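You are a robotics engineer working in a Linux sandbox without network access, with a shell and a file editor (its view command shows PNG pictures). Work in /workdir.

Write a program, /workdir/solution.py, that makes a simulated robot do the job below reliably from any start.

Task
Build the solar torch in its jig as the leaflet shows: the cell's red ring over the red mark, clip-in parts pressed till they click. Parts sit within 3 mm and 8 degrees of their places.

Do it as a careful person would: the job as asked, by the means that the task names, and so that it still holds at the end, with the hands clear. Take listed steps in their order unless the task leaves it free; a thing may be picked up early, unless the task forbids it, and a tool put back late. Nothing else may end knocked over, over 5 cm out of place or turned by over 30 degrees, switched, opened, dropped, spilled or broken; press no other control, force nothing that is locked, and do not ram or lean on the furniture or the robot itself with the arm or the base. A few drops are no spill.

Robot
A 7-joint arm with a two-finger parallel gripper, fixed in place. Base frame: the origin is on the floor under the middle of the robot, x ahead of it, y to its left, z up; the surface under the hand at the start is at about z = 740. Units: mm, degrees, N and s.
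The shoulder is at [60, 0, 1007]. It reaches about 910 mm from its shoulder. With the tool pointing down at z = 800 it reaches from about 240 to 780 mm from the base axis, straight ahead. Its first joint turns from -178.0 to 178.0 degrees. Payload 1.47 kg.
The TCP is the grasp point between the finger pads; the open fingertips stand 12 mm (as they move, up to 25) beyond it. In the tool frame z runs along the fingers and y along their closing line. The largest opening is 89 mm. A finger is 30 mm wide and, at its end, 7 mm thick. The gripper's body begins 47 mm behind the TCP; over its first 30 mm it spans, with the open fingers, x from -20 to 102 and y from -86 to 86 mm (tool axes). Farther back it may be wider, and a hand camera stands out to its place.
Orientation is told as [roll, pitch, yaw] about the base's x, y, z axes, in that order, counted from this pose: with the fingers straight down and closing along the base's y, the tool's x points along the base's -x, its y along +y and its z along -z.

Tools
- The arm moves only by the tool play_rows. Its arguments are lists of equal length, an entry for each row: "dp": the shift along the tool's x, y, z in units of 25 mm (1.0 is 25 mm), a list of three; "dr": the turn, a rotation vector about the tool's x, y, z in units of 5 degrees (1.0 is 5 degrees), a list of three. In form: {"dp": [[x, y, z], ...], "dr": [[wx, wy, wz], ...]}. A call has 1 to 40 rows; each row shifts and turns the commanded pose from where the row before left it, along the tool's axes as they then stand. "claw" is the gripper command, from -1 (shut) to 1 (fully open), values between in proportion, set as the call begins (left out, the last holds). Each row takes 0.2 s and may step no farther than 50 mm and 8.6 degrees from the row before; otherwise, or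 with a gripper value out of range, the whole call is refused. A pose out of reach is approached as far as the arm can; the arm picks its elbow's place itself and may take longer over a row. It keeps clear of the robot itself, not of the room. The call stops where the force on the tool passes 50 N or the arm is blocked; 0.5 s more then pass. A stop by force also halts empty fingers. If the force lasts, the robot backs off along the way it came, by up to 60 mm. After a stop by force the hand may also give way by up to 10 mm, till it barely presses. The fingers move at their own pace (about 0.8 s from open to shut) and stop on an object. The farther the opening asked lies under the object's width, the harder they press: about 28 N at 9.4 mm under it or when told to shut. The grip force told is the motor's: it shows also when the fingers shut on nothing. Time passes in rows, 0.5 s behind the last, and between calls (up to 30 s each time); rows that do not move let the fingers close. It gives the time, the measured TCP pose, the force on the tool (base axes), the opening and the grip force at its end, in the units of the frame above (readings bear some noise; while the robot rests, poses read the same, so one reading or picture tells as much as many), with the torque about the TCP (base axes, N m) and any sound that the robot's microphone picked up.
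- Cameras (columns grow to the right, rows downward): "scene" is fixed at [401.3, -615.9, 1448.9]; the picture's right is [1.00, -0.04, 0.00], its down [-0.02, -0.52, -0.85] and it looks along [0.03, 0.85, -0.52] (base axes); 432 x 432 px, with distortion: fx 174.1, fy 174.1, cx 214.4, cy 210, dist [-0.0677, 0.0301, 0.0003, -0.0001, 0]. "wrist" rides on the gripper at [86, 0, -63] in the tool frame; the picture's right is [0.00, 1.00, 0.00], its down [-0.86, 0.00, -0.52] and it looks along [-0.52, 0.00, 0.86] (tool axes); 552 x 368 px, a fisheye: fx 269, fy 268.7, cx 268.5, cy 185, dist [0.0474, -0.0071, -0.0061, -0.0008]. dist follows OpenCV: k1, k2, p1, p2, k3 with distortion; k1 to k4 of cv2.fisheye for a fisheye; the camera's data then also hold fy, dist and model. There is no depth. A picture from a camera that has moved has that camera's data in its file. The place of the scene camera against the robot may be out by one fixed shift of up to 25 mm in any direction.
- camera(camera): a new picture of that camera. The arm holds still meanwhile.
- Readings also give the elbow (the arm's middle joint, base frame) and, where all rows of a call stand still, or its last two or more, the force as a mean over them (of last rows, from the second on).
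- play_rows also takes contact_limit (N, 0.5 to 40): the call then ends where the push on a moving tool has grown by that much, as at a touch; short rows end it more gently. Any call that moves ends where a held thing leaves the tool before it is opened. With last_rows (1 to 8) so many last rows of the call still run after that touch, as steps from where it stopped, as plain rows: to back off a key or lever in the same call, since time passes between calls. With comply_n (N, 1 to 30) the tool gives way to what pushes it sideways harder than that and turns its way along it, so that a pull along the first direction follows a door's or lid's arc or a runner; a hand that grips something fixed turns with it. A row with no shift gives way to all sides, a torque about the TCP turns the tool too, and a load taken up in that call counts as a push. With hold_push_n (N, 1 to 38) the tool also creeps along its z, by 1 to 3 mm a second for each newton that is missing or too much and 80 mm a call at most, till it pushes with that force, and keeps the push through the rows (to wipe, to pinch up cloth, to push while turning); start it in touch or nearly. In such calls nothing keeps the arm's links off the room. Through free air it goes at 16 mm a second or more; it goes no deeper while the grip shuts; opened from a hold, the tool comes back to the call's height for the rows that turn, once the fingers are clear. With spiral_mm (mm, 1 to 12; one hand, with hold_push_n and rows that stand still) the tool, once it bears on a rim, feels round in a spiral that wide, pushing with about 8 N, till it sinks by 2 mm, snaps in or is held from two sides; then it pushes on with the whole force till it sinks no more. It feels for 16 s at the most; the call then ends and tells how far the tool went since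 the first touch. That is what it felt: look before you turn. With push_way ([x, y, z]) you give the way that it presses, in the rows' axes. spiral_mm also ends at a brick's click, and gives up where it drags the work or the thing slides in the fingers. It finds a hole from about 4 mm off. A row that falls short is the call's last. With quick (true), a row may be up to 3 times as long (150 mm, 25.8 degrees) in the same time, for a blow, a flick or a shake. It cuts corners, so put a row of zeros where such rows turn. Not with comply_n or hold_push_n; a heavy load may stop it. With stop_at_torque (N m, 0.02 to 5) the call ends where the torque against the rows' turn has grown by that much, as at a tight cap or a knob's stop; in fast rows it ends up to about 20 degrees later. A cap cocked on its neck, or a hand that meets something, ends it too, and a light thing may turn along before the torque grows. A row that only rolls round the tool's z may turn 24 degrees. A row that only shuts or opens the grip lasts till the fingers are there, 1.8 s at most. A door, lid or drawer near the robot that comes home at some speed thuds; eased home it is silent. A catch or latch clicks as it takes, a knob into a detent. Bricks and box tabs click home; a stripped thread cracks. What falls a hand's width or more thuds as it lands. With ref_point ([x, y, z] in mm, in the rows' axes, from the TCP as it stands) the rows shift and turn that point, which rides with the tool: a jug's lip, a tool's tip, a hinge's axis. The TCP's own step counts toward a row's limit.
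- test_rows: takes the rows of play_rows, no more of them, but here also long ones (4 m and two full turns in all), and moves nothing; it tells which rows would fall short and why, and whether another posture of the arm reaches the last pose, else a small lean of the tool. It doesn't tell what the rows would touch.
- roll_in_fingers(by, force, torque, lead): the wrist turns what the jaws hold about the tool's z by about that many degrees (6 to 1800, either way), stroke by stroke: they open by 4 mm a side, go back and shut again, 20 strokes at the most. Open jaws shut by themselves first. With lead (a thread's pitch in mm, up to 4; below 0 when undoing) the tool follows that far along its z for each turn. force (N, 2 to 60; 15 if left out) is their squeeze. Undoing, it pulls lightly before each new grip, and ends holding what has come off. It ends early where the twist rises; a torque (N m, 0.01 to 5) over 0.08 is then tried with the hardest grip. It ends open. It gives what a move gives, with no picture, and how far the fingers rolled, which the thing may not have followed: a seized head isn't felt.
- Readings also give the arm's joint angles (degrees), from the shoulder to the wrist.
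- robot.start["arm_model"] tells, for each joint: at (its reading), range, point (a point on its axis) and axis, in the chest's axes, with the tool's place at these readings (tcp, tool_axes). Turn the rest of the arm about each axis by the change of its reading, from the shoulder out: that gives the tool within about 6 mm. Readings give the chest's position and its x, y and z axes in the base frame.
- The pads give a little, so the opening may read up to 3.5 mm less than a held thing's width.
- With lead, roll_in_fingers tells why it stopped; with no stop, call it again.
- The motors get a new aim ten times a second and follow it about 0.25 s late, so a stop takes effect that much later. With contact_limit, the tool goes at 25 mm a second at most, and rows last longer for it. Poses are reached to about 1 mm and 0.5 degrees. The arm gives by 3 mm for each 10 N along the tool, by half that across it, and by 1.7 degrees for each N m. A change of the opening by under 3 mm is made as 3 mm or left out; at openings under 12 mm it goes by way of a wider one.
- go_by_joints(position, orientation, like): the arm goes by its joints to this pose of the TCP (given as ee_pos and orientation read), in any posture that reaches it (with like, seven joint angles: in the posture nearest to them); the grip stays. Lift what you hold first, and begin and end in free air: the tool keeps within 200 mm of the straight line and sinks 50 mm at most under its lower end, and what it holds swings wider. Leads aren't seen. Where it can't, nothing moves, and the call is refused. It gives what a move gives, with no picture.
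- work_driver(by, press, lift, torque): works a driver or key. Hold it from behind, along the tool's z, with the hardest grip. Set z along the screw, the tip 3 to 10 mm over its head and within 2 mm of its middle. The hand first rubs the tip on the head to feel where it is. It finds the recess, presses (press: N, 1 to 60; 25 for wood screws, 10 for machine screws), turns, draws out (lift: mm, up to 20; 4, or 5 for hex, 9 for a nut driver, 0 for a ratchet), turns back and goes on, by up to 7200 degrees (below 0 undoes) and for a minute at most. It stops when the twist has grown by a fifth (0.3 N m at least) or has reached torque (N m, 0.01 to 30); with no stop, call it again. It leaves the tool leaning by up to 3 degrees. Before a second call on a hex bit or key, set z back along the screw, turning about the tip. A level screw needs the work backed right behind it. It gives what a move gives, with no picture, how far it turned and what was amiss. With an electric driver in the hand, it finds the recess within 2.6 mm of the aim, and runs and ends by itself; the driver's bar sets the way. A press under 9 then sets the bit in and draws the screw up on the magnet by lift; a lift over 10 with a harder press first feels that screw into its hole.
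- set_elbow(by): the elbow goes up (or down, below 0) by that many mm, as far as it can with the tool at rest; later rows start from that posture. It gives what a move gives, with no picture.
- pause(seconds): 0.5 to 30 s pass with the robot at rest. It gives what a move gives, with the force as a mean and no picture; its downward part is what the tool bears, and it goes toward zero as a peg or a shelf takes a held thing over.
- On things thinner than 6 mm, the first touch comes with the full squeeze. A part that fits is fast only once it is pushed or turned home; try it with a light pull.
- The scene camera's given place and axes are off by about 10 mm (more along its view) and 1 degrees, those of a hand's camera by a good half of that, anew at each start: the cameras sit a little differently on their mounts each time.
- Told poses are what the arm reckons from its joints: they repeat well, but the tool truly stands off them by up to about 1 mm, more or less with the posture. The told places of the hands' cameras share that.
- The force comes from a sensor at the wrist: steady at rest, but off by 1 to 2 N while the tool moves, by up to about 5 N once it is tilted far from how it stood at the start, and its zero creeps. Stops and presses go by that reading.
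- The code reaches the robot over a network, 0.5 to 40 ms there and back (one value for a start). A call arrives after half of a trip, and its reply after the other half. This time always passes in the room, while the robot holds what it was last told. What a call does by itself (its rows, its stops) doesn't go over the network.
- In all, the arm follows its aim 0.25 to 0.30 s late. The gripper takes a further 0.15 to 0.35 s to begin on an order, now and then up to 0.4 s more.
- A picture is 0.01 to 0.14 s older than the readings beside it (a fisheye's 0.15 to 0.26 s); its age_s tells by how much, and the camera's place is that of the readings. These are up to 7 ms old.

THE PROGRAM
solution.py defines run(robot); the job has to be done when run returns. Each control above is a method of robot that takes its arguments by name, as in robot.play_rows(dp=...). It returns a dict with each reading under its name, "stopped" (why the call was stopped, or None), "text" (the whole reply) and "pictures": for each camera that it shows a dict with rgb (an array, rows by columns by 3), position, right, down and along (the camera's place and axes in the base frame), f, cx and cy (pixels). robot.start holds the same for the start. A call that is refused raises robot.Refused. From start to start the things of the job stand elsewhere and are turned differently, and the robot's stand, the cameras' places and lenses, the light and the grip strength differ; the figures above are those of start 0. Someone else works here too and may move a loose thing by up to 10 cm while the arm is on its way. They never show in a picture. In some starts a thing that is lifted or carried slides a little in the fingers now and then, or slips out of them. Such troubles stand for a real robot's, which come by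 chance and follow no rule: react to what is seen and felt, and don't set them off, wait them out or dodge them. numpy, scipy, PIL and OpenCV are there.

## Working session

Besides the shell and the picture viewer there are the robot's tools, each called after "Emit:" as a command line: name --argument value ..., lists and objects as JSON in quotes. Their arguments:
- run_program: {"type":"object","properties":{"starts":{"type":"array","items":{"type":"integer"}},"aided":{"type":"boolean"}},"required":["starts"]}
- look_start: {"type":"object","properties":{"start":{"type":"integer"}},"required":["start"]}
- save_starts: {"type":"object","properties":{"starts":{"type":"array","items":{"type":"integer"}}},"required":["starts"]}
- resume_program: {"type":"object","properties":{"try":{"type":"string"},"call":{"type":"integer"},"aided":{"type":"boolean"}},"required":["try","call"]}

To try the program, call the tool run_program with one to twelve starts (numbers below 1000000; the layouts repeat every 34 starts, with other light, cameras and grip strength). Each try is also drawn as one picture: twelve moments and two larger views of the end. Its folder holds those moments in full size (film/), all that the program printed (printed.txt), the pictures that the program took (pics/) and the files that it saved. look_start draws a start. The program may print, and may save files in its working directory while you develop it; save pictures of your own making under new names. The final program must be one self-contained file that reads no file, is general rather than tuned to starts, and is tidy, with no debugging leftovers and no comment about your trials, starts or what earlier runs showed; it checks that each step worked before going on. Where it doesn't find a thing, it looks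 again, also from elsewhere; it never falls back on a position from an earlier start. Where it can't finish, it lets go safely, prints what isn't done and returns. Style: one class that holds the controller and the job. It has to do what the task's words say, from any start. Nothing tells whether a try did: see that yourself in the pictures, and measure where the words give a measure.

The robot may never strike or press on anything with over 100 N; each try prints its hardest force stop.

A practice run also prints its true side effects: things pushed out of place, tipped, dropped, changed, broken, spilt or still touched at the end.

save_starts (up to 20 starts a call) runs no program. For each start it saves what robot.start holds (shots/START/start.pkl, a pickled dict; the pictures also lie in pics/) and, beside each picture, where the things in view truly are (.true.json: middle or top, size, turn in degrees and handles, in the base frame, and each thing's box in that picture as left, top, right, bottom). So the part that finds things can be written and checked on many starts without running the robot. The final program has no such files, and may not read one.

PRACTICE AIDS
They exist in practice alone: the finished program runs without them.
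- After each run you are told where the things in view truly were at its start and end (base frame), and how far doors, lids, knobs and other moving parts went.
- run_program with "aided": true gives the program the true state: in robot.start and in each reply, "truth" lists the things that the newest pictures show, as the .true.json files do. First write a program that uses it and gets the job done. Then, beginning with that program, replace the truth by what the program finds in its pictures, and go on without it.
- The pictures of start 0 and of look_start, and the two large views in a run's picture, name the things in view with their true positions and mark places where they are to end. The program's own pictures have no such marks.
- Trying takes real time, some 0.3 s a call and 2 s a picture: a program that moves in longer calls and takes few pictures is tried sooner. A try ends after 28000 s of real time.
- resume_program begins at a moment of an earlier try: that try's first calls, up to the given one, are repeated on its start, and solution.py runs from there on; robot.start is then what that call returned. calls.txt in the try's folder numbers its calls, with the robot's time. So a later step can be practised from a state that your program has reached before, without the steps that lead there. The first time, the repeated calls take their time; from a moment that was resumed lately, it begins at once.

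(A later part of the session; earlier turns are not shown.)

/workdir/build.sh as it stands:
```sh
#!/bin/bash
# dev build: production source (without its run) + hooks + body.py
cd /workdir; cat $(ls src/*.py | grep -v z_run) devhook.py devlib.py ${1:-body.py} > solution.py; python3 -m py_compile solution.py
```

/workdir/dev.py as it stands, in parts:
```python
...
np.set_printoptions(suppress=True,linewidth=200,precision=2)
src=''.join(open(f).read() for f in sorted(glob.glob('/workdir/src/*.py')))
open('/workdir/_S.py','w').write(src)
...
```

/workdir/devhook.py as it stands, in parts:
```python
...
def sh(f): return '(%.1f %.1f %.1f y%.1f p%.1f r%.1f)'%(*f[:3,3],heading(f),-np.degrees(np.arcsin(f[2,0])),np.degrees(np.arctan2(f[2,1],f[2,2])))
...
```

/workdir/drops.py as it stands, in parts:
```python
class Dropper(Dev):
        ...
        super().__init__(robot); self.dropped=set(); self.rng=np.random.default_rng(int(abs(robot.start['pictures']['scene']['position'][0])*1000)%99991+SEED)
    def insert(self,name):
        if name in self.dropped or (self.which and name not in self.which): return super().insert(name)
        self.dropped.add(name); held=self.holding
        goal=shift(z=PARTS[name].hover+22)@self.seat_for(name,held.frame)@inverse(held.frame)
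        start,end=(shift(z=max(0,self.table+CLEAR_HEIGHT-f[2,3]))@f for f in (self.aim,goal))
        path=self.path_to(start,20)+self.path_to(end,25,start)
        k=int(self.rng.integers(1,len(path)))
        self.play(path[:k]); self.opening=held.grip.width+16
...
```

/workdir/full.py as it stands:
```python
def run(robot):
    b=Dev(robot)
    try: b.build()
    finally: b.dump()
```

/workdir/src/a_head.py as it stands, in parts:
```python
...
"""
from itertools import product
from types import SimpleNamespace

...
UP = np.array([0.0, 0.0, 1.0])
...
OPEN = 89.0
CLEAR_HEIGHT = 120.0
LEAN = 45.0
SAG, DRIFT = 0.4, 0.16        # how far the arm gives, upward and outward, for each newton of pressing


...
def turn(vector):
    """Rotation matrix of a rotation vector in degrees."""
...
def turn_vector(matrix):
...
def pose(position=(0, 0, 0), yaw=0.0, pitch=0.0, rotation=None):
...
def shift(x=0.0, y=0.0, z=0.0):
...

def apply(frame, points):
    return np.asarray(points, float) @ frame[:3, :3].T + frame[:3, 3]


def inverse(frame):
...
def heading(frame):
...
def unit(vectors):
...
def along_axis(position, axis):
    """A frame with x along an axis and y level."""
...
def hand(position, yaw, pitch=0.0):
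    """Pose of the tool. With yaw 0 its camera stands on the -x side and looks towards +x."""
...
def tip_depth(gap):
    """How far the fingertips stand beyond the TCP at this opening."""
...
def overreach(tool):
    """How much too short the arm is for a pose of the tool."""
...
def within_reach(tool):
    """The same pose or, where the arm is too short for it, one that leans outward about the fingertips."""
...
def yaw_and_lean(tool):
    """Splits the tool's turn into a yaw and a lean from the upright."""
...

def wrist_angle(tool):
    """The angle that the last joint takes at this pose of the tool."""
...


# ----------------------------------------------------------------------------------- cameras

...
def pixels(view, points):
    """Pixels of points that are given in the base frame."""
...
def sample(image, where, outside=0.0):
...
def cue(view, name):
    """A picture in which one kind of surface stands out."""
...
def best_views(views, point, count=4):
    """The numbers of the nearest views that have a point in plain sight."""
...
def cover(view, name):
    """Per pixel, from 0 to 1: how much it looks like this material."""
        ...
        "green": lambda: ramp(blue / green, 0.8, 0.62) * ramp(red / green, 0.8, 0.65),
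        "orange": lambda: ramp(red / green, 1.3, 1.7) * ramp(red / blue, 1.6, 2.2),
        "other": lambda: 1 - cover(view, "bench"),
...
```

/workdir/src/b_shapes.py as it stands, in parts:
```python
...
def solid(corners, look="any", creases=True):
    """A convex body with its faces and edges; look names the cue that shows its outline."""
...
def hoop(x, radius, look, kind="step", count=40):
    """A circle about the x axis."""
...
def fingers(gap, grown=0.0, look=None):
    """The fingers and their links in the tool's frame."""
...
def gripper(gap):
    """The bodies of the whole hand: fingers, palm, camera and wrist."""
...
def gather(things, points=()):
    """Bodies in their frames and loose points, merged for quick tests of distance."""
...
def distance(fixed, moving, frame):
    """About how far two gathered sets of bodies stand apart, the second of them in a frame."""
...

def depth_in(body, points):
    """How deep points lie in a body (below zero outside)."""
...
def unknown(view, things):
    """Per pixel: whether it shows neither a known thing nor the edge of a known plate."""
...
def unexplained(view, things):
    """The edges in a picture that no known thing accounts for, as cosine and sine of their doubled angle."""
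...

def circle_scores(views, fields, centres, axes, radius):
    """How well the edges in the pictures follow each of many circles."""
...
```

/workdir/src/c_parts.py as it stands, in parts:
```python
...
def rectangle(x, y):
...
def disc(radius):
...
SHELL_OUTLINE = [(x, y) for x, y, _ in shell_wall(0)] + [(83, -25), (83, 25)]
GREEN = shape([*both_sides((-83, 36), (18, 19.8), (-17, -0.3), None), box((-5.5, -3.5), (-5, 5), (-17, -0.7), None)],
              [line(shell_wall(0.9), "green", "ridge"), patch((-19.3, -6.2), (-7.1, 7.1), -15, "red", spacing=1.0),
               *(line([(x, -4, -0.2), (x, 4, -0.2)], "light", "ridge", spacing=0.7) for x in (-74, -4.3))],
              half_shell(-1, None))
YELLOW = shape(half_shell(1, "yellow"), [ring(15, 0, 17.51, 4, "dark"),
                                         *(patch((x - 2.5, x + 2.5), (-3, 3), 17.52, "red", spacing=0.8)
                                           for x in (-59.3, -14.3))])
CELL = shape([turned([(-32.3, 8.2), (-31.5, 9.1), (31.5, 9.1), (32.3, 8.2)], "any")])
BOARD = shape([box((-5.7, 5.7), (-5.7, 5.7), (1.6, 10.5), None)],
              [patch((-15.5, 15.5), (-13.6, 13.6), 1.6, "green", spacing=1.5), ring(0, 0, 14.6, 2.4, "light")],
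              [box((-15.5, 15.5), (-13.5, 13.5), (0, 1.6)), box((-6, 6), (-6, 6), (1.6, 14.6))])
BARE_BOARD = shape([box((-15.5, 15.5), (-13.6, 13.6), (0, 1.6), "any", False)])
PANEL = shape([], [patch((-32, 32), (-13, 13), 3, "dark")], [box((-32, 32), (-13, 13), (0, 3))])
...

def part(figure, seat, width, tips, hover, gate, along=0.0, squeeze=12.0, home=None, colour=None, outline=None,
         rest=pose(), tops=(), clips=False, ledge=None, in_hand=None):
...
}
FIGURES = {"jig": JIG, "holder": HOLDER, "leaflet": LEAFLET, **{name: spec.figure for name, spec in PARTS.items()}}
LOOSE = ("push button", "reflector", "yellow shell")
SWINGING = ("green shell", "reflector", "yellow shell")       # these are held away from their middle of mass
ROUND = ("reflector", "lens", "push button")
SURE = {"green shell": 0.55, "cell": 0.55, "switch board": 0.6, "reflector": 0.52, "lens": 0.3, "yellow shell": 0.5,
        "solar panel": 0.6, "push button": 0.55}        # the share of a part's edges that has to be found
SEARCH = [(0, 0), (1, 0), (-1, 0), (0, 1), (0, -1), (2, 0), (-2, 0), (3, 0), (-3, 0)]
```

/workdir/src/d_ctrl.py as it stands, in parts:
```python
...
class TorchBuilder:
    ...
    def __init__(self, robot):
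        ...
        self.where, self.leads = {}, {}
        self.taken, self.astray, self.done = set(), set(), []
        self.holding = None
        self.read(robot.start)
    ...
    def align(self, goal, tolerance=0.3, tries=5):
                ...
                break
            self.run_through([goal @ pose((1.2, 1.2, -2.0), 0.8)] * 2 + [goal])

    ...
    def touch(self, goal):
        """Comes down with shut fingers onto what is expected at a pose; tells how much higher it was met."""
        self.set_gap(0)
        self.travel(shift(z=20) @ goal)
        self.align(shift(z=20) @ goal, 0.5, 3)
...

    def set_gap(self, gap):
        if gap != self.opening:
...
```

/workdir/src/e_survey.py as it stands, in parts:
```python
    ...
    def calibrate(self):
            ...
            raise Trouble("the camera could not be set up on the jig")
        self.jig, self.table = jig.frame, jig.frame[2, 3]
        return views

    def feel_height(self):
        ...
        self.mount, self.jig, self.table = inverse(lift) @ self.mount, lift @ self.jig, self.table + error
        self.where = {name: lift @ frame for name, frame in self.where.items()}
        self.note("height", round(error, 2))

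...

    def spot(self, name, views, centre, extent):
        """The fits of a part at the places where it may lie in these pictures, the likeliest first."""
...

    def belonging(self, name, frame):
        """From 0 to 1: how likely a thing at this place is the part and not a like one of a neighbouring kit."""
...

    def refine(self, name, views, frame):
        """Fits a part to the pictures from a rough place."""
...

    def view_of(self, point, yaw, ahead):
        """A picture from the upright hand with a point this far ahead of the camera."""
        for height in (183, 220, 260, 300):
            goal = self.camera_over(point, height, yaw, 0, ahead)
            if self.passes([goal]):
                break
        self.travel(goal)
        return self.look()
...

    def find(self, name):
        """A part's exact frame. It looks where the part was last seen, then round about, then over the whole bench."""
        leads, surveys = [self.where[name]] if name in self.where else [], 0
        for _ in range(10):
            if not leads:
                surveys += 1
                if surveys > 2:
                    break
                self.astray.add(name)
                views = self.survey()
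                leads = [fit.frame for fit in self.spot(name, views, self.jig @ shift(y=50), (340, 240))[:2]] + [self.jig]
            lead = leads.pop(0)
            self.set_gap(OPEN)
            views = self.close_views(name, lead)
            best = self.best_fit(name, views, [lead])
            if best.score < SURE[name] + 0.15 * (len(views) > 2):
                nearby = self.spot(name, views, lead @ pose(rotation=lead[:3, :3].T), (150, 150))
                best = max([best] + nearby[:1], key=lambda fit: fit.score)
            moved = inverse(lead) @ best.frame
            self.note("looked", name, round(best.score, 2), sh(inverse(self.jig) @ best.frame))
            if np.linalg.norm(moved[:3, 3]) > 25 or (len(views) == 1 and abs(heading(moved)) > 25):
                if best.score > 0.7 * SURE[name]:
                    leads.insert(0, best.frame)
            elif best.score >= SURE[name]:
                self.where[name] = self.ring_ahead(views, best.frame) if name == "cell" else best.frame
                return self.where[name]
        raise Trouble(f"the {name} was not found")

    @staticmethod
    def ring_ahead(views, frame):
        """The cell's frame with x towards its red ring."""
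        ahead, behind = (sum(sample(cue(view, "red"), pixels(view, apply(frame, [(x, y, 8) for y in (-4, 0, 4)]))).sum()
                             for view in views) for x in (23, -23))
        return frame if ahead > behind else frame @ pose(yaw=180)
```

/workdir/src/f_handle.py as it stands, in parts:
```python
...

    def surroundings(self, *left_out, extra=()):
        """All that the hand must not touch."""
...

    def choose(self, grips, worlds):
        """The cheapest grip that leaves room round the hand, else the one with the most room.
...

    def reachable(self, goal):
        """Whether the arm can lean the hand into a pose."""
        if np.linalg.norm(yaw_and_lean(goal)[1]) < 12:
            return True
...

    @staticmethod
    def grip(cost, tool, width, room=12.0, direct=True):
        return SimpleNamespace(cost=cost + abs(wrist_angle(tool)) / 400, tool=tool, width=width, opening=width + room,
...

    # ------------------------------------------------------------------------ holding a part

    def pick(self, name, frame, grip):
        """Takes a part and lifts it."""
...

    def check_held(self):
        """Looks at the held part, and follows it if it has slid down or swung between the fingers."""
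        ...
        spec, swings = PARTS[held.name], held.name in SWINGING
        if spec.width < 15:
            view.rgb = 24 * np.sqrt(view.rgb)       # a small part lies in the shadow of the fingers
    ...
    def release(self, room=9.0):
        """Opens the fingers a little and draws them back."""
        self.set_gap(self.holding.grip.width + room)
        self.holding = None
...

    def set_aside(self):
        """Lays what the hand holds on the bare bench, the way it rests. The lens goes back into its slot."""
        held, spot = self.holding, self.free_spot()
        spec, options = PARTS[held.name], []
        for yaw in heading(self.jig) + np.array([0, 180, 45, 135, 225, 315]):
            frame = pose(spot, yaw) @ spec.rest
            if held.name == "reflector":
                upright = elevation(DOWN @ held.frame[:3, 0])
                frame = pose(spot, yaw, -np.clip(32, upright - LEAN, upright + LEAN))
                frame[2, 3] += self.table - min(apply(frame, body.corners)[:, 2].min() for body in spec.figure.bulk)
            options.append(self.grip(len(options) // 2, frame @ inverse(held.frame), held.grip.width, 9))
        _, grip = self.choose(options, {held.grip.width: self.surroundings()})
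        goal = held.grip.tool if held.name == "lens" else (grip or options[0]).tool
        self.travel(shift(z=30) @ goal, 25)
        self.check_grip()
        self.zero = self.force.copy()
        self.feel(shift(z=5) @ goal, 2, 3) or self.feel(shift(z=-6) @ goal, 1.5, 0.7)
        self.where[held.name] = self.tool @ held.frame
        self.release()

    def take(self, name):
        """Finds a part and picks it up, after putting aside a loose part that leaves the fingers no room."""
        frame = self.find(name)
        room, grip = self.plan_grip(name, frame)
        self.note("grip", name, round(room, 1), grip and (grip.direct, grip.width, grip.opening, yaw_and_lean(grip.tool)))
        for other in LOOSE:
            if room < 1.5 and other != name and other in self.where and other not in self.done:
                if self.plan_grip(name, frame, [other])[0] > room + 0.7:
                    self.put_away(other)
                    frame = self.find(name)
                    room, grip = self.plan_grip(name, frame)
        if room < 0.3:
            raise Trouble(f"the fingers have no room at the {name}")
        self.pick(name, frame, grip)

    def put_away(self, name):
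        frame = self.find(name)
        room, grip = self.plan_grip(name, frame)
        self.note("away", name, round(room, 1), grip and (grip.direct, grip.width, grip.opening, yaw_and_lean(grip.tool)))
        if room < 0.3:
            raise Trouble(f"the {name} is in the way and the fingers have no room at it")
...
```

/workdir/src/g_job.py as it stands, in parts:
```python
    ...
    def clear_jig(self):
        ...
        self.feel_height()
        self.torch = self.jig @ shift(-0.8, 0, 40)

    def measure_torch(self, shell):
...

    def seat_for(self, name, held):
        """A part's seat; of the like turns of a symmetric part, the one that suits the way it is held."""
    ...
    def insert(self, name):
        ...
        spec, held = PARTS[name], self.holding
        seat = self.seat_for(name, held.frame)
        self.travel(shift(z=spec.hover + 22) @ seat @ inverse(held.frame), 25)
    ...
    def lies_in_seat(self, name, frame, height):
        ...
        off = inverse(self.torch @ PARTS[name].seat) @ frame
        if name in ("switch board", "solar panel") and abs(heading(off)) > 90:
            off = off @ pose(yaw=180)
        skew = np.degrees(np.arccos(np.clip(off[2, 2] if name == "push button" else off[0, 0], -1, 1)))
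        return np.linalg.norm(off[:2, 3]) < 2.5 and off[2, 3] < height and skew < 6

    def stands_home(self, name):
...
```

View /workdir/v/a.png

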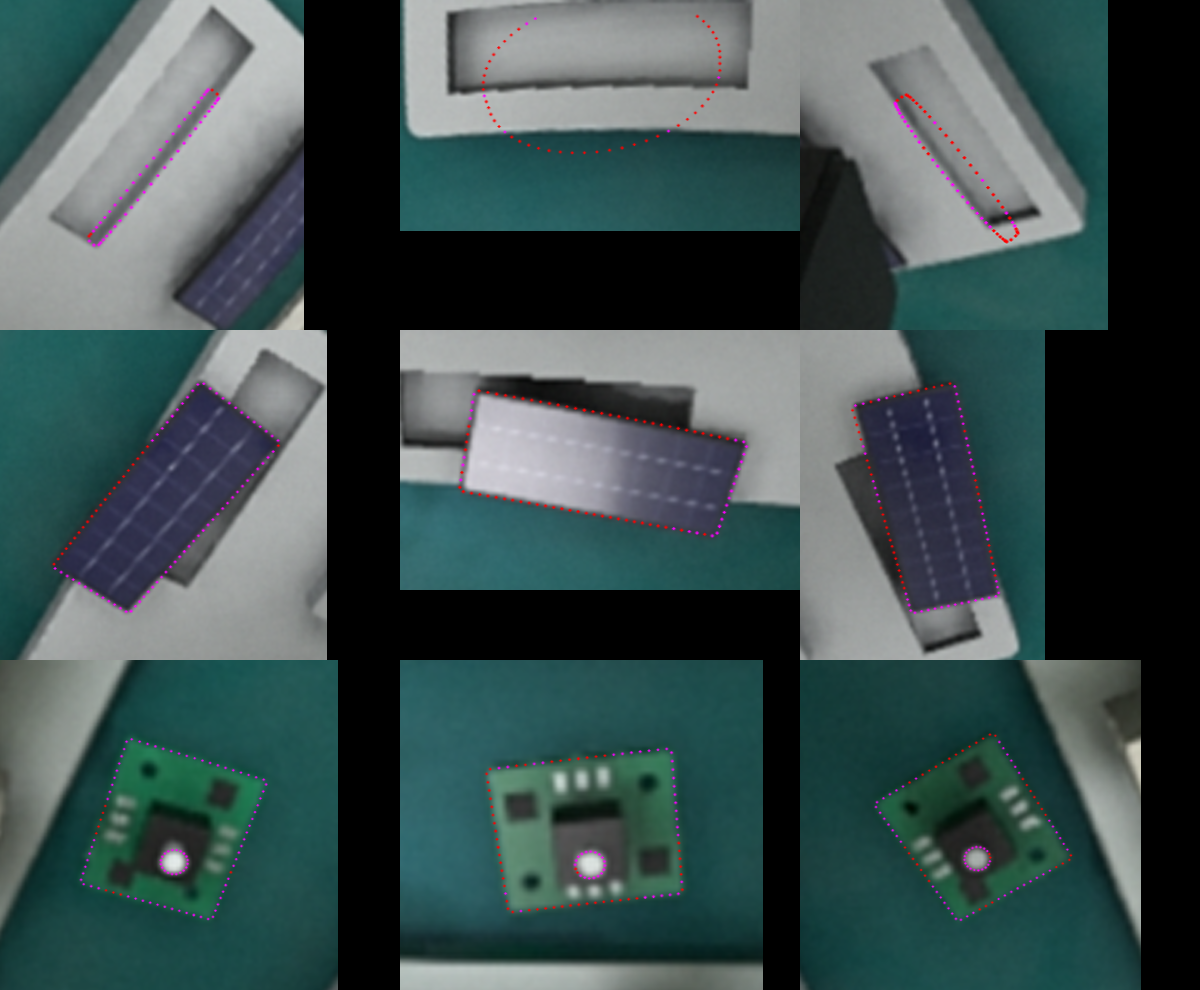

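```bash
cd /workdir; cp -r src src_bak_033; python3 - <<'E'
def sub(p,*pairs):
    p='/workdir/src/'+p; s=open(p).read()
    for a,b in pairs:
        assert s.count(a)==1,(p,s.count(a),a); s=s.replace(a,b)
    open(p,'w').write(s)
def cut(p,a,b,new):
    p='/workdir/src/'+p; s=open(p).read(); i=s.index(a); j=s.index(b,i) if b else len(s)
    open(p,'w').write(s[:i]+new+s[j:])

sub('a_head.py',
('''        "orange": lambda: ramp(red / green, 1.3, 1.7)''','''        "board": lambda: ramp(blue / green, 0.88, 0.78) * ramp(blue / green, 0.5, 0.6) * ramp(red / green, 0.7, 0.55),
        "orange": lambda: ramp(red / green, 1.3, 1.7)'''),
('''# ----------------------------------------------------------------------------------- cameras''','''def easier(tool):
    """The same pose, or the one turned half round where that keeps the last joint off its end."""
    return tool if abs(wrist_angle(tool)) < 150 else tool @ pose(yaw=180)


# ----------------------------------------------------------------------------------- cameras'''),
('''def apply(frame, points):''','''def rolled(angle):
    return pose(rotation=turn([angle, 0, 0]))


def apply(frame, points):'''))

cut('b_shapes.py','def circle_scores',None,'''def placed(points, centres, turns):
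    """The same points in each of many frames."""
    return centres[:, None] + points @ turns.transpose(0, 2, 1)


def evolve(rate, images, centres, turns, levers, count):
    """Breeds the best of many middles and turns, on ever sharper images, and returns them as frames."""
    random = np.random.default_rng(0)
    for blur, spread, keep, cell in ((3.5, 2.5, 1000, 3), (2.5, 2.0, 600, 3), (2.0, 1.3, 400, 3), (1.5, 0.8, 200, 4),
                                     (1.0, 0.5, 100, 4), (1.0, 0, count, 6)):
        order = np.argsort(-rate([cv2.GaussianBlur(image, (0, 0), blur) for image in images], centres, turns))
        niche = np.round(np.hstack([centres, levers[1] * turns[:, :, 0]]) / cell)[order]
        best = np.repeat(order[np.sort(np.unique(niche, axis=0, return_index=True)[1])[:keep]], 12)
        jitter = (np.arange(len(best)) % 12 > 0)[:, None] * random.normal(0, spread, (2, len(best), 3))
        centres, turns = centres[best] + jitter[0], turns[best] @ Rotation.from_rotvec(jitter[1] / levers).as_matrix()
    return [pose(centre, rotation=rotation) for centre, rotation in zip(centres[::12], turns[::12])]


def scatter(corners, spot, height, pitch, roll):
    """Many random middles and turns of a body that rests up to a height over a spot."""
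    random, count = np.random.default_rng(1), 20000
    angles = np.column_stack([random.uniform(-180, 180, count), random.normal(0, (pitch, roll), (count, 2))])
    turns = Rotation.from_euler("ZYX", angles, degrees=True).as_matrix()
    centres = spot + random.uniform((-22, -22, 0), (22, 22, 1), (count, 3)) * [1, 1, 0]
    centres[:, 2] += height * random.uniform(size=count) ** 1.5 - (turns[:, 2] @ corners.T).min(1)
    return centres - turns @ corners.mean(0) * [1, 1, 0], turns


def search_circles(views, fields, circles, start):
    """The likeliest frames of a round part: its circles (x, radius, weight) have to follow edges in the pictures."""
    def rate(blurred, centres, turns):
        total = 0
        for (x, radius, weight), (view, field) in product(circles, zip(views, blurred)):
            at = pixels(view, placed(hoop(x, radius, None, count=24).points, centres, turns)).astype(np.float32)
            u, v = np.moveaxis(np.roll(at, -1, 1) - np.roll(at, 1, 1), 2, 0)
            cosine, sine = np.moveaxis(sample(field, at), 2, 0)
            total += weight * (((v * v - u * u) * cosine - 2 * u * v * sine) / (u * u + v * v + 1.0)).mean(1)
        return total

    return [along_axis(frame[:3, 3], frame[:3, 0]) for frame in evolve(rate, fields, *start, (np.inf, 23, 23), 8)]


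def inner_points(figure):
    """Some points that lie just inside the edges of a figure's main bodies."""
    points = np.vstack([body.points for body in figure.bulk if body.look is not None or not figure.lines]
                       or [figure.bulk[0].points])
    middle, size = (points.max(0) + points.min(0)) / 2, np.ptp(points, axis=0) / 2
    return middle + (points[::len(points) // 50 + 1] - middle) * (1 - 1.5 / size).clip(0)


def filled(views, covers, points):
    """The share of points (along the last but one axis) that show a colour."""
    return np.mean([sample(image, pixels(view, points)).mean(-1) for view, image in zip(views, covers)], 0)


def search_filled(views, covers, points, start):
    """The likeliest frames of a part whose inner points have to show its colour in every picture."""
    length, width, _ = np.ptp(points, axis=0) / 2
    return evolve(lambda blurred, centres, turns: filled(views, blurred, placed(points, centres, turns)), covers, *start,
                  (width, length, length), 6)
''')
sub('b_shapes.py',('''    points = np.vstack([body.points for body in figure.bulk if body.look is not None or not figure.lines]
                       or [figure.bulk[0].points])
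''','''    points = np.vstack([body.points for body in bodies])
'''),('''def inner_points(figure):
    """Some points that lie just inside the edges of a figure's main bodies."""''','''def inner_points(bodies):
    """Some points that lie just inside the edges of bodies."""'''),
('''    centres = spot + random.uniform((-22, -22, 0), (22, 22, 1), (count, 3)) * [1, 1, 0]
''','''    centres = spot + random.uniform(-22, 22, (count, 3)) * [1, 1, 0]
'''))

cut('c_parts.py','def part(figure','FIGURES = {','''def hold(origin, width, crosswise=False, avoid=()):
    """A place on a part for the pads: y is their closing line, and they must keep clear of some of its bodies."""
    return SimpleNamespace(frame=pose(origin, 90 * crosswise), width=width, avoid=list(avoid))


def part(figure, seat, holds, hover, gate, squeeze=12.0, home=None, rest=pose(), likes=(pose(),), outline=None,
         colour=None, circles=None, in_hand=None, tops=(), clips=False, ledge=None):
    """What the job needs to know of a part.

    seat: its frame in the torch; home: its frame in the holder; rest: its frame when it lies on the bench;
    holds: where it can be gripped, the first being the way to set it in; likes: turns that leave it as it is;
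    squeeze: how far under its width the fingers are told to go;
    outline, colour, circles: what it is searched by; in_hand: how it looks between the fingers;
    hover: a height over the seat at which it touches nothing; gate: it has gone in if it gets lower than this,
    or if the fingertips get down to the ledge of the torch;
    tops: x and z of points on it once it is home, with the hand's yaw to touch them; clips: it has to click.
    """
    return SimpleNamespace(**locals())


SPINS = [rolled(angle) for angle in range(0, 360, 15)]
BOWL = solid(REFLECTOR.bulk[2].corners * [1, 0.85, 0.85] + [3, 0, 0])
PARTS = {
    "green shell": part(
        GREEN, pose(), [hold((x, 0, z), 39.6) for z in (-12.5, -4.5) for x in (-24, -52, 8)], 18, 2.5,
        rest=pose((0, 0, 22.5), pitch=-4.2), outline=SHELL_OUTLINE, colour="green"),
    "cell": part(
        CELL, shift(-39.7, 0, -6), [hold((0, 0, 0.5), 18), hold((0, 0, 0), 64.6, True)], 19, 8.0,
        home=pose((-75, -24, 18), 180), rest=shift(z=9), likes=SPINS, outline=rectangle(32, 9), colour="blue",
        tops=[(-39.7, 2.5, 180)], clips=True, ledge=3.4),
    "switch board": part(
        BOARD, shift(15.3, 0, -1.2), [hold((0, 0, 8.3), 12, way, BARE_BOARD.bulk) for way in (False, True)], 8, 2.2,
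        home=shift(-5, 20, 22), outline=rectangle(15, 13), colour="board", in_hand=BARE_BOARD),
    "reflector": part(
        REFLECTOR, shift(69.8), [hold((0, 0, -1), 45.6), hold((-21.7, 0, -1), 16, False, [REFLECTOR.bulk[0], BOWL])],
        14, 1.0, rest=pose((0, 0, 20), pitch=-32), likes=SPINS, outline=disc(20),
        circles=[(0, 22.8, 2), (1.3, 19.4, 1), (-24.8, 8, 1)], tops=[(43.5, 8, 90)], ledge=0),
    "lens": part(
        LENS, shift(76.3), [hold((12.4, 0, -1), 46)], 14, 1.0, home=shift(104, 14, 26), rest=pose((0, 0, 1.5), pitch=90),
        likes=[spin @ pose(yaw=yaw) for yaw in (0, 180) for spin in SPINS], outline=disc(23),
        circles=[(-1.5, 23, 1), (1.5, 23, 1)], tops=[(87.7, 22.2, 180), (43.5, 8, 90)], ledge=0),
    "yellow shell": part(
        YELLOW, pose(), [hold((x, 0, 5.5), 39.6) for x in (-10, -38, -62)], 14, 6.0, outline=SHELL_OUTLINE,
        colour="yellow", tops=[(-37, 17.4, 180)], clips=True),
    "solar panel": part(
        PANEL, shift(-36.8, 0, 17.4), [hold((0, 0, 2.2), 26), hold((0, 0, 2.2), 64, True)], 8, 4.0, squeeze=4,
        home=shift(-75, 22, 22), outline=rectangle(32, 13), colour="blue", tops=[(-37, 20.3, 180)], clips=True),
    "push button": part(
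        BUTTON, shift(15, 0, 17.1), [hold((0, 0, z), 13) for z in (6, 8, 9.7)], 10, 5.0, squeeze=4,
        likes=[pose(yaw=yaw) for yaw in range(0, 360, 15)], outline=disc(6.5), colour="orange",
        tops=[(15, 27.1, 180)], clips=True),
}
OVERLAP = 2.5                 # how far the fingertips reach beyond a hold
''')

sub('d_ctrl.py',
("        self.taken, self.astray, self.done = set(), set(), []\n","        self.taken, self.astray, self.done, self.failed = set(), set(), [], []\n"),
("            self.run_through([goal @ pose((1.2, 1.2, -2.0), 0.8)] * 2 + [goal])","            detour = goal @ pose((1.2, 1.2, -2.0), 0.8)\n            self.run_through(self.path_to(detour) + [detour, goal])"),
("        self.set_gap(0)\n        self.travel(shift(z=20) @ goal)","        goal = easier(goal)\n        self.set_gap(0)\n        self.travel(shift(z=20) @ goal)"),
("    def set_gap(self, gap):",'''    def mind_elbow(self):
        """Brings the elbow back up, high over the jig, if it has wandered to one side."""
        if abs(self.reply["joint angles"][2]) > 30:
            goal = self.jig @ hand((0, -20, 200), -90)
            self.travel(goal)
            self.swing_to(goal)

    def set_gap(self, gap):'''))

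sub('e_survey.py',
("        self.jig, self.table = jig.frame, jig.frame[2, 3]\n","        self.jig, self.table, self.torch = jig.frame, jig.frame[2, 3], jig.frame @ shift(-0.8, 0, 40)\n"),
("        self.where = {name: lift @ frame for name, frame in self.where.items()}\n","        self.where, self.torch = {name: lift @ frame for name, frame in self.where.items()}, lift @ self.torch\n"))
cut('e_survey.py','    def spot(self','    def belonging','''    def evidence(self, name, views):
        """For each picture, an image of what speaks for a part: its colour, or else edges that nothing explains."""
        colour = PARTS[name].colour
        if colour is None:
            return [unexplained(view, self.things(name)) for view in views]
        alike = [(FIGURES[other], frame) for other, frame in self.where.items() if other != name
                 and (other == "leaflet" or other in PARTS and PARTS[other].colour == colour and other not in self.done)]
        return [cover(view, colour) * unknown(view, alike) for view in views]

    def spot(self, name, views, centre, extent):
        """The fits of a part at the places where it may lie in these pictures, the likeliest first."""
        spec, fields = PARTS[name], self.evidence(name, views)
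        images = fields if spec.colour else [np.linalg.norm(field, axis=2) for field in fields]
        angles = [0] if name in ROUND else range(0, 180, 4)
        blobs = [(score * self.belonging(name, frame), frame)
                 for score, frame in self.match(views, images, spec.outline, centre, 14, extent, angles, 24)]
        fits = []
        for score, frame in sorted(blobs, key=lambda blob: -blob[0])[:5]:
            near = best_views(views, frame[:3, 3] + 14 * UP)
            if score >= 0.05 and len(near) > (name in self.astray):
                close = [views[k] for k in near]
                fit = self.best_fit(name, close, self.guesses(name, close, [fields[k] for k in near], frame))
                fit.rank = score ** 0.25 * fit.score * self.belonging(name, fit.frame)
                fits.append(fit)
        return sorted((fit for fit in fits if fit.rank > 0.1), key=lambda fit: -fit.rank)

    def guesses(self, name, views, fields, blob):
        """Rough frames of a part that shows as a blob on the map of the bench."""
        spec, astray = PARTS[name], name in self.astray
        corners = np.vstack([body.corners for body in spec.figure.bulk])
        if spec.colour is None:
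            return search_circles(views, fields, spec.circles, scatter(corners, blob[:3, 3], 50 if astray else 18, 50, 0))
        flips = (0,) if name in ROUND else (0, 180)
        frames = [blob @ pose((x, 0, self.support(blob[:3, 3])), yaw) @ spec.rest for yaw in flips for x in (-7, 0, 7)]
        if astray:
            start = scatter(corners, blob[:3, 3], 60, 60 if len(spec.likes) > 1 else 15, 35)
            frames += [frame @ rolled(roll) @ pose(yaw=yaw)
                       for frame in search_filled(views, fields, self.insides(name), start) if frame[2, 2] > -0.3
                       for yaw in flips for roll in ((0, -15, 15) if "shell" in name else (0,))]
        return frames

    @staticmethod
    def insides(name):
        return inner_points(PARTS[name].figure.bulk[:1 + ("shell" in name)])

    def best_fit(self, name, views, guesses):
        """The best fit from several rough places, shaken a little so that it settles on the right edges."""
        best = max((self.refine(name, views, guess) for guess in guesses), key=lambda fit: fit.score)
        if name == "reflector" or name in self.astray:
            for nudge in (shift(1.5), shift(-1.5), shift(z=2), shift(z=-2), pose(yaw=5), pose(yaw=-5), pose(pitch=5),
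                          pose(pitch=-5), rolled(8), rolled(-8), pose()):
                best = max(best, self.refine(name, views, best.frame @ nudge), key=lambda fit: fit.score)
        return best

''')
cut('e_survey.py','    def refine(self','    def view_of','''    def refine(self, name, views, frame, free=True):
        """Fits a part to the pictures from a rough place; one that has gone astray may lie in any way."""
        spec, free = PARTS[name], free and name in self.astray and len(views) > 1
        screens = [(FIGURES[other], self.where[other]) for other in ("jig", "holder", "green shell", "yellow shell")
                   if other in self.where and other not in self.done and not ("shell" in name and "shell" in other)]
        if name == "reflector":
            target = self.target(REFLECTOR, frame, (3, 3, 3, 0, 8, 8), frame)
        elif free:
            target = self.target(spec.figure, frame, (4, 4, 4, 8 * (name not in SPINNING), 6, 4), frame)
        else:
            rise = 3 * (name in ROUND and len(views) > 1)
            target = self.target(spec.figure, frame, (5, 5, rise, 0, 0, 4 * (name != "push button")))
        fit = self.fit(views, [target], (7, 4, 2.5, 2)[name == "reflector":], screens)
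        if name in SPINNING:
            fit.frame = along_axis(fit.frame[:3, 3], fit.frame[:3, 0])
        highest = 65 if name in self.astray else 25
        fit.score *= np.interp(lowest(spec.figure.bulk, fit.frame) - self.table, (-10, -4, highest, highest + 15), (0, 1, 1, 0))
        if name == "reflector":
            behind = fit.points[:, 0] < -5
            fit.score *= min(1, (fit.matched[behind].sum() + 2) / (behind.sum() + 4) / 0.45)
        if name in self.astray and spec.colour:
            colours = [cover(view, spec.colour) for view in views]
            fit.score = np.sqrt(fit.score * filled(views, colours, apply(fit.frame, self.insides(name))))
        return fit

    def settled(self, name, views, fit):
        """The final frame of a fit: level where the part seems to lie flat, and turned the right way round."""
        frame, rest = fit.frame, PARTS[name].rest
        if name in self.astray and name != "reflector":
            lying = frame @ inverse(rest)
            level = pose((*lying[:2, 3], self.table + self.support(lying[:3, 3])), heading(lying)) @ rest
            if lying[2, 2] > np.cos(np.radians(9)) and abs(level[2, 3] - frame[2, 3]) < 2:
                flat = self.refine(name, views, level, free=False)
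                frame = flat.frame if flat.score > 0.93 * fit.score else frame
        if name == "cell":
            ahead, behind = (sum(sample(cue(view, "red"), pixels(view, apply(frame, hoop(x, 5, None).points))).sum()
                                 for view in views) for x in (23, -23))
            return frame if ahead > behind else frame @ pose(yaw=180)
        if name in ("switch board", "solar panel") and frame[:3, 0] @ self.torch[:3, 0] < 0:
            return frame @ pose(yaw=180)
        return frame

''')
sub('e_survey.py',
('''            goal = self.camera_over(point, height, yaw, 0, ahead)
            if self.passes''','''            goal = self.camera_over(point, height, yaw, 0, ahead)
            if abs(wrist_angle(goal)) > 160:
                goal = self.camera_over(point, height, yaw + 180, 0, ahead)
            if self.passes'''))
cut('e_survey.py','    def find(self',None,'''    def find(self, name):
        """A part's exact frame. It looks where the part was last seen, then round about, then over the whole bench."""
        spec, leads, surveys = PARTS[name], [self.where[name]] if name in self.where else [], 0
        self.set_gap(OPEN)
        self.mind_elbow()
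        for _ in range(12):
            if not leads:
                surveys += 1
                if surveys > 2:
                    break
                self.astray.add(name)
                views = self.survey()
                leads = [fit.frame for fit in self.spot(name, views, self.jig @ shift(y=50), (340, 240))[:3]]
                leads.append(self.torch @ spec.seat)
            lead = leads.pop(0)
            views, guesses = self.close_views(name, lead), [lead]
            if name in self.astray:
                nests = [shift(z=z) @ self.torch @ spec.seat for z in (0, 4, 8)]
                nests += [self.where["holder"] @ spec.home] if spec.home is not None else []
                guesses += [nest for nest in nests if np.linalg.norm((nest - lead)[:2, 3]) < 60]
            best = self.best_fit(name, views, guesses)
            if best.score < SURE[name] + 0.2 * (len(views) > 2):
                nearby = self.spot(name, views, pose(lead[:3, 3]), (150, 150))
                best = max([best] + nearby[:1], key=lambda fit: fit.score)
            moved = inverse(lead) @ best.frame
            self.note("looked", name, round(best.score, 2), sh(inverse(self.jig) @ best.frame))
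            if np.linalg.norm((best.frame - lead)[:2, 3]) > 25 or (len(views) == 1 and abs(heading(moved)) > 25):
                if best.score > 0.7 * SURE[name]:
                    leads.insert(0, best.frame)
            elif best.score >= SURE[name]:
                self.where[name] = self.settled(name, views, best)
                return self.where[name]
        raise Trouble(f"the {name} was not found")
''')
sub('b_shapes.py',('''def depth_in(body, points):''','''def lowest(bodies, frame):
    return min(apply(frame, body.corners)[:, 2].min() for body in bodies)


def depth_in(body, points):'''))
sub('c_parts.py',('ROUND = (','SPINNING = ("cell", "reflector", "lens")                      # these are alike all round their x\nROUND = ('),
('"switch board": 0.6,','"switch board": 0.55,'),('"solar panel": 0.6,','"solar panel": 0.55,'))

cut('f_handle.py','    def choose(self','    def reachable','''    def choose(self, grips, world, best=None):
        """The grip with the most merit: room round the hand, as far as it is of use, less its cost."""
        hands, worlds = {}, {}
        for grip in sorted(grips, key=lambda grip: grip.cost):
            needed = (-np.inf if best is None else best.merit) + grip.cost / 20
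            if needed >= ENOUGH_ROOM:
                break
            width, grip.room = grip.hold.width, ENOUGH_ROOM
            if width not in worlds:
                worlds[width] = world([(grip.hold.avoid, grip.part)])
            for gap in (grip.opening, width):
                if gap not in hands:
                    hands[gap] = gather([(gripper(gap), pose())])
                if grip.room > needed:
                    grip.room = min(grip.room, distance(worlds[width], hands[gap], grip.tool))
            if grip.room > needed and self.reachable(grip.tool):
                best, grip.merit = grip, grip.room - grip.cost / 20
        return best

''')
cut('f_handle.py','''    @staticmethod
    def grip(''','    # ------------------------------------------------------------------------ holding','''    def grip(self, cost, tool, part, hold, spare, direct=False, deeper=0.0):
        """A pose of the tool at a hold on a part's frame, with the spare opening on the way there.

        A direct grip can set the part in the torch. The fingers may feel their way deeper by so much.
        """
        cost += lean_of(tool) / 30 + (12 - spare) / 3 + abs(wrist_angle(tool)) / 400 + max(0, abs(wrist_angle(tool)) - 150) / 4
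        cost += 15 * sum(np.linalg.norm((tool - old)[:3, 3]) < 4 and abs(tool[:3, 1] @ old[:3, 1]) > 0.98 for old in self.failed)
        return SimpleNamespace(cost=cost, tool=tool, part=part, hold=hold, opening=hold.width + spare, direct=direct,
                               deeper=deeper)

    def direct_grips(self, name, frame):
        """The grips square to a part that can set it in the torch."""
        spec, grips = PARTS[name], []
        hold, astray = spec.holds[0], name in self.astray
        slides = (0, -10, 10) if "shell" in name else (0, -6, 6) if astray and name in ("cell", "solar panel") else (0,)
        rises = (0, 8) if name == "green shell" else (2.9,) if astray and name == "solar panel" else (0,)
        for like, side, slide, rise, spare in product(spec.likes, (0, 180), slides, rises, (12, 7)):
            part = frame @ like
            square = part @ hold.frame @ hand((slide, 0, rise + tip_depth(hold.width) - OVERLAP), self.side(name) + side)
            if lean_of(square) < LEAN and not (name == "reflector" and overreach(square)):
                tool = within_reach(square)
                askew = abs(np.degrees(tool[:3, 1] @ square[:3, 2])) * (name not in SPINNING)
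                cost = side / 180 + abs(slide) / 5 + rise + askew + 3 * abs(tool[2, 1])
                grips.append(self.grip(cost, tool, part, hold, spare, True, rise * (name == "solar panel")))
        return grips

    def other_grips(self, name, frame):
        """Slanted and off-centre grips at any hold. The part then has to be laid down and taken again."""
        spec, grips = PARTS[name], []
        for like, (number, hold), slant in product(spec.likes, enumerate(spec.holds), range(-75, 90, 15)):
            square = frame @ like @ hold.frame @ hand((0, 0, 0), 0, slant)
            if lean_of(square) > LEAN + 1:
                continue
            unturned = max(0, lean_of(spec.rest @ inverse(frame @ like) @ square) - LEAN)
            rise = 2.9 * (name == "solar panel")
            for side, offset, spare in product((0, 180), (0, -6, 6, -11, 11), (12, 6)):
                tool = square @ pose(yaw=side) @ shift(offset, 0, OVERLAP - rise - tip_depth(hold.width))
                if not overreach(tool):
                    cost = 20 + number + unturned / 5 + abs(offset) / 10 + 3 * abs(tool[2, 1])
                    grips.append(self.grip(cost, tool, frame @ like, hold, spare, deeper=rise))
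        return grips

    def plan_grip(self, name, frame, *left_out):
        """The best grip for a part, were some other things out of the way."""
        world = partial(self.surroundings, (name, *left_out))
        best = self.choose(self.direct_grips(name, frame), world)
        if name != "lens" and (best is None or best.merit < ENOUGH_ROOM - 1):
            best = self.choose(self.other_grips(name, frame), world, best)
        if best is None:
            raise Trouble(f"the hand can't get at the {name}")
        return best

''')
sub('f_handle.py',
('''    def surroundings(self, *left_out, extra=()):''','''    def surroundings(self, left_out, extra):'''),
("if np.linalg.norm(yaw_and_lean(goal)[1]) < 12:","if lean_of(goal) < 12:"))
cut('f_handle.py','    def pick(self','    def check_held','''    def pick(self, name, grip):
        """Takes a part and lifts it."""
        self.note("grip", name, round(grip.room, 1), round(grip.cost, 1), grip.direct, grip.hold.width, grip.opening, sh(inverse(grip.part) @ grip.tool), round(lean_of(grip.tool)))
        if grip.room < -3:
            raise Trouble(f"the fingers have no room at the {name}")
        self.set_gap(grip.opening)
        self.travel(self.backed(grip.tool))
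        self.move(grip.tool @ shift(z=-45), 15)
        frame = self.where[name]
        last = self.refine(name, [self.look()], frame)
        self.note("last look", sh(inverse(frame) @ last.frame), round(last.score, 2))
        if last.score < 0.5 * SURE[name] or np.linalg.norm(last.frame[:3, 3] - frame[:3, 3]) > 4:
            raise Miss(f"the {name} is no longer where it was")
        if not self.close_on(grip, PARTS[name].squeeze):
            self.failed.append(grip.tool)
            self.astray.add(name)
            raise Miss(f"the fingers did not get hold of the {name}")
        self.holding = SimpleNamespace(name=name, width=grip.hold.width, direct=grip.direct,
                                       frame=squared(inverse(self.tool) @ grip.part, grip.hold))
        self.taken.add(name)
        self.astray.discard(name)
        del self.where[name]
        self.move(shift(z=25) @ self.tool, 5)
        self.check_grip()

    def close_on(self, grip, squeeze):
        """Feels the open fingers down round a part and shuts them; tells whether they hold it."""
        width, self.zero = grip.hold.width, self.force.copy()
        if self.feel(grip.tool @ shift(z=-6), step=3):
            return False
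        self.align(grip.tool @ shift(z=-6))
        if self.feel(grip.tool @ shift(z=1.5 * grip.deeper), step=1.5):
            if (inverse(grip.tool) @ self.tool)[2, 3] < -1.5:
                return False
            self.move(self.tool @ shift(z=tip_depth(grip.opening) - tip_depth(width)))
        self.set_gap(width - squeeze)
        self.play([], 2)
        if not self.grips(width):
            self.set_gap(grip.opening)
        return self.grips(width)

    def grips(self, width):
        return -3.5 < self.gap - width < 2.5 and self.reply["finger_force"] > 5

    def check_grip(self):
        if not self.grips(self.holding.width):
            raise Miss(f"the {self.holding.name} has left the fingers")

''')
sub('f_handle.py',("if spec.width < 15:","if held.width < 15:"),("self.set_gap(self.holding.grip.width + room)","self.set_gap(self.holding.width + room)"))
cut('f_handle.py','    def set_aside(self',None,'''    def set_aside(self):
        """Lays what the hand holds on the bare bench, as near to the way it rests as the hand can lean.

        The lens goes back into its slot in the holder.
        """
        held, spot = self.holding, self.free_spot()
        spec, hold_at, options = PARTS[held.name], hold((0, 0, 0), held.width), []
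        for yaw in heading(self.jig) + np.array([0, 180, 45, 135, 225, 315]):
            tool = pose(yaw=yaw) @ spec.rest @ inverse(held.frame)
            tool = pose(spot, rotation=turn(-unit(yaw_and_lean(tool)[1]) * max(0, lean_of(tool) - LEAN))) @ tool
            bottom = min(lowest(spec.figure.bulk, tool @ held.frame), lowest(fingers(held.width).solids, tool))
            options.append(self.grip(len(options) // 2, shift(z=self.table + 3 - bottom) @ tool, pose(), hold_at, 9))
        goal = (self.choose(options, partial(self.surroundings, ())) or options[0]).tool
        if held.name == "lens":
            goal = within_reach(shift(z=3) @ self.where["holder"] @ spec.home @ inverse(held.frame))
        self.travel(shift(z=30) @ goal, 25)
        self.check_grip()
        self.align(shift(z=30) @ goal, 0.5, 3)
        self.zero = self.force.copy()
        self.feel(shift(z=2) @ goal, 2, 3) or self.feel(shift(z=-9) @ goal, 1.5, 0.7)
        self.where[held.name] = self.tool @ held.frame
        if held.name in ("cell", "switch board", "solar panel") or (self.where[held.name] @ inverse(spec.rest))[2, 2] < 0.99:
            self.astray.add(held.name)
        self.release()

    def take(self, name):
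        """Finds a part and picks it up, after putting aside a loose part that leaves the fingers no room."""
        grip = self.plan_grip(name, self.find(name))
        for other in LOOSE:
            if grip.merit < 1 and other != name and other in self.where and other not in self.done:
                if self.plan_grip(name, self.where[name], other).merit > grip.merit + 0.7:
                    self.put_away(other)
                    grip = self.plan_grip(name, self.find(name))
        self.pick(name, grip)

    def put_away(self, name):
        self.pick(name, self.plan_grip(name, self.find(name)))
        self.set_aside()

    def fetch(self, name):
        """Takes a part in a grip that can set it in the torch."""
        for _ in range(4):
            self.take(name)
            if self.holding.direct:
                return
            self.set_aside()
        raise Trouble(f"the {name} could not be turned for the torch")
''')
sub('a_head.py',("from itertools import product\n","from functools import partial\nfrom itertools import product\n"),
("LEAN = 45.0\n","LEAN = 45.0\nENOUGH_ROOM = 2.5\n"),
('''def wrist_angle(tool):''','''def lean_of(tool):
    return float(np.degrees(np.arccos(np.clip(-tool[2, 2], -1, 1))))


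def wrist_angle(tool):'''))
sub('c_parts.py',('''def part(figure''','''def squared(held, hold):
    """A part's frame in the tool once the pads have centred a hold and turned it flat to them."""
    between = held @ hold.frame
    ahead, across = unit(between[:3, 0] * [1, 0, 1]), [0, np.sign(between[1, 1]), 0]
    flat = np.column_stack([ahead, across, np.cross(ahead, across)])
    return pose(between[:3, 3] * [1, 0, 1], rotation=flat) @ inverse(hold.frame)


def part(figure'''))
cut('g_job.py','    def seat_for','    def insert','')
sub('g_job.py',("        self.torch = self.jig @ shift(-0.8, 0, 40)\n",""),("self.seat_for(name, held.frame)","self.torch @ spec.seat"),
("held.grip.width","held.width"),
('''        if name in ("switch board", "solar panel") and abs(heading(off)) > 90:
            off = off @ pose(yaw=180)
        skew = np.degrees(np.arccos(np.clip(off[2, 2] if name == "push button" else off[0, 0], -1, 1)))
        return np.linalg.norm(off[:2, 3]) < 2.5 and off[2, 3] < height and skew < 6
''','''        skew = min(np.linalg.norm(turn_vector((off @ like)[:3, :3])) for like in PARTS[name].likes)
        return np.linalg.norm(off[:2, 3]) < 2.5 and off[2, 3] < height and skew < (10 if name == "push button" else 6)
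'''))
E
sed -i 's/self.seat_for(name,held.frame)/self.torch@PARTS[name].seat/; s/held.grip.width/held.width/; s/self.play(path\[:k\]); self.opening=held.width+16/self.opening=held.width+16\n        if not self.play(path[:k]): raise Miss("real slip")/; s/k=int(self.rng.integers(1,len(path)))/k=int(self.rng.integers(1,max(2,len(path)-5)))/' drops.py; ./build.sh full.py; cat t1.py
```

```text
from dev import *
import time
from multiprocessing import Pool
def one(run):
    b,vs=loadlog(run); b.where={}; b.done=[]; b.taken=set(); b.leads={}
    k0=[i for i,v in enumerate(vs) if 'calibrate' in v.tag]; k0=k0[0] if k0 else 1
    b.overview=lambda: vs[k0+8:k0+11]
    R={}; sp=b.spot
    def spot(name,*a): R[name]=sp(name,*a); return R[name]
    b.spot=spot
    t0=time.time(); b.survey(vs[k0:k0+8]); dt=time.time()-t0
    o=f"{run[5:]:12s}{dt:3.0f}s"
    for name,tn,off in (('reflector','reflector cup',(-12,0,0)),('push button','push button',(0,0,5))):
        t=[v.truth[tn] for v in vs[:k0+11] if tn in v.truth]
        c=np.array(t[0]['centre']) if t else np.zeros(3)
        o+=f" |{apply(inverse(b.jig),c).round()[:2]} "+' '.join(f"""{np.linalg.norm(apply(f.frame,off)-c):.0f}:{f.score:.2f}/{f.rank:.2f}/{getattr(f,"body",0):.1f}""" for f in R[name][:3])
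    return o
runs=sorted(glob.glob('runs/01[01]_start*'))+sorted(glob.glob('runs/028*'))[1:]
cv2.setNumThreads(1)
with Pool(2) as p: print('\n'.join(p.map(one,runs)))
```

```bash
cd /workdir; sed -i 's/(5, 5, rise, 0, 0, 4 \* (name != "push button"))/(5, 5, rise, 0, 0, 4 * (name not in ROUND))/' src/e_survey.py; sed -i 's|/{getattr(f,"body",0):.1f}||; s|b.leads={}|b.leads={}; b.astray=set()|; s|\[:3\])|[:2])|' t1.py; ./build.sh full.py; timeout 560 python3 t1.py
```

```text
010_start0   11s |[ 5. 87.] 2:0.80/0.56 285:0.24/0.13 |[-41.   6.] 2:0.92/0.84 131:0.32/0.24
010_start1   10s |[151. 194.] 3:0.87/0.68 2:0.90/0.65 |[144.  78.] 1:0.92/0.82 247:0.33/0.24
010_start33  11s |[149. 201.] 1:0.89/0.70 233:0.26/0.16 |[-13. -10.] 1:0.93/0.86 151:0.31/0.24
011_start14  12s |[49. 11.] 1:0.65/0.49 306:0.58/0.38 |[ 93. 115.] 1:0.91/0.85 180:0.41/0.31
011_start18  11s |[-27.  10.] 1:0.77/0.62 304:0.32/0.19 |[-223.  122.] 1:0.92/0.77 141:0.28/0.21
011_start19  12s |[228.   3.] 1:0.72/0.52 2:0.73/0.48 |[76. 36.] 0:0.96/0.91 182:0.36/0.28
011_start2   11s |[-28.  -4.] 1:0.77/0.61 289:0.19/0.14 |[-58.  78.] 1:0.87/0.77 70:0.39/0.29
011_start22  12s |[43. 63.] 1:0.85/0.65 233:0.23/0.14 |[204. 105.] 1:0.91/0.78 303:0.32/0.25
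011_start25  10s |[-31. -18.] 1:0.79/0.63 315:0.32/0.24 |[ 30. 183.] 1:0.86/0.57 158:0.33/0.25
011_start26  11s |[ 56. -43.] 1:0.73/0.50 226:0.22/0.12 |[116. 136.] 2:0.88/0.81 149:0.34/0.25
011_start27  12s |[120.  71.] 1:0.81/0.57 1:0.78/0.53 |[ 97. 198.] 1:0.84/0.54 215:0.30/0.23
011_start3   12s |[-17. -59.] 1:0.79/0.65 296:0.36/0.24 |[68. 35.] 1:0.96/0.91 163:0.32/0.25
011_start30  12s |[-23.  -5.] 1:0.84/0.67 299:0.31/0.18 |[214. 154.] 1:0.93/0.82 315:0.47/0.36
011_start5   13s |[-243.   78.] 3:0.78/0.61 3:0.76/0.53 |[ 91. 159.] 2:0.99/0.90 190:0.21/0.16
011_start9   11s |[51. 47.] 2:0.67/0.47 328:0.43/0.29 |[-245.  125.] 4:0.53/0.43 160:0.36/0.27
028_start4   12s |[-63.  63.] 1:0.82/0.65 365:0.63/0.11 |[159. 202.] 2:0.91/0.68 273:0.36/0.27
028_start5   12s |[-243.   77.] 2:0.77/0.59 2:0.75/0.52 |[ 91. 159.] 2:0.88/0.81 190:0.25/0.19
028_start6   10s |[19. 53.] 1:0.86/0.67 261:0.31/0.18 |[167.  84.] 1:0.81/0.70 272:0.34/0.26
028_start7   10s |[ 23. -53.] 1:0.82/0.66 366:0.39/0.25 |[188. 199.] 2:0.97/0.79 299:0.35/0.26
028_start8   11s |[-162.  179.] 0:0.84/0.65 0:0.83/0.55 |[148. 167.] 1:0.87/0.73 259:0.32/0.24
```

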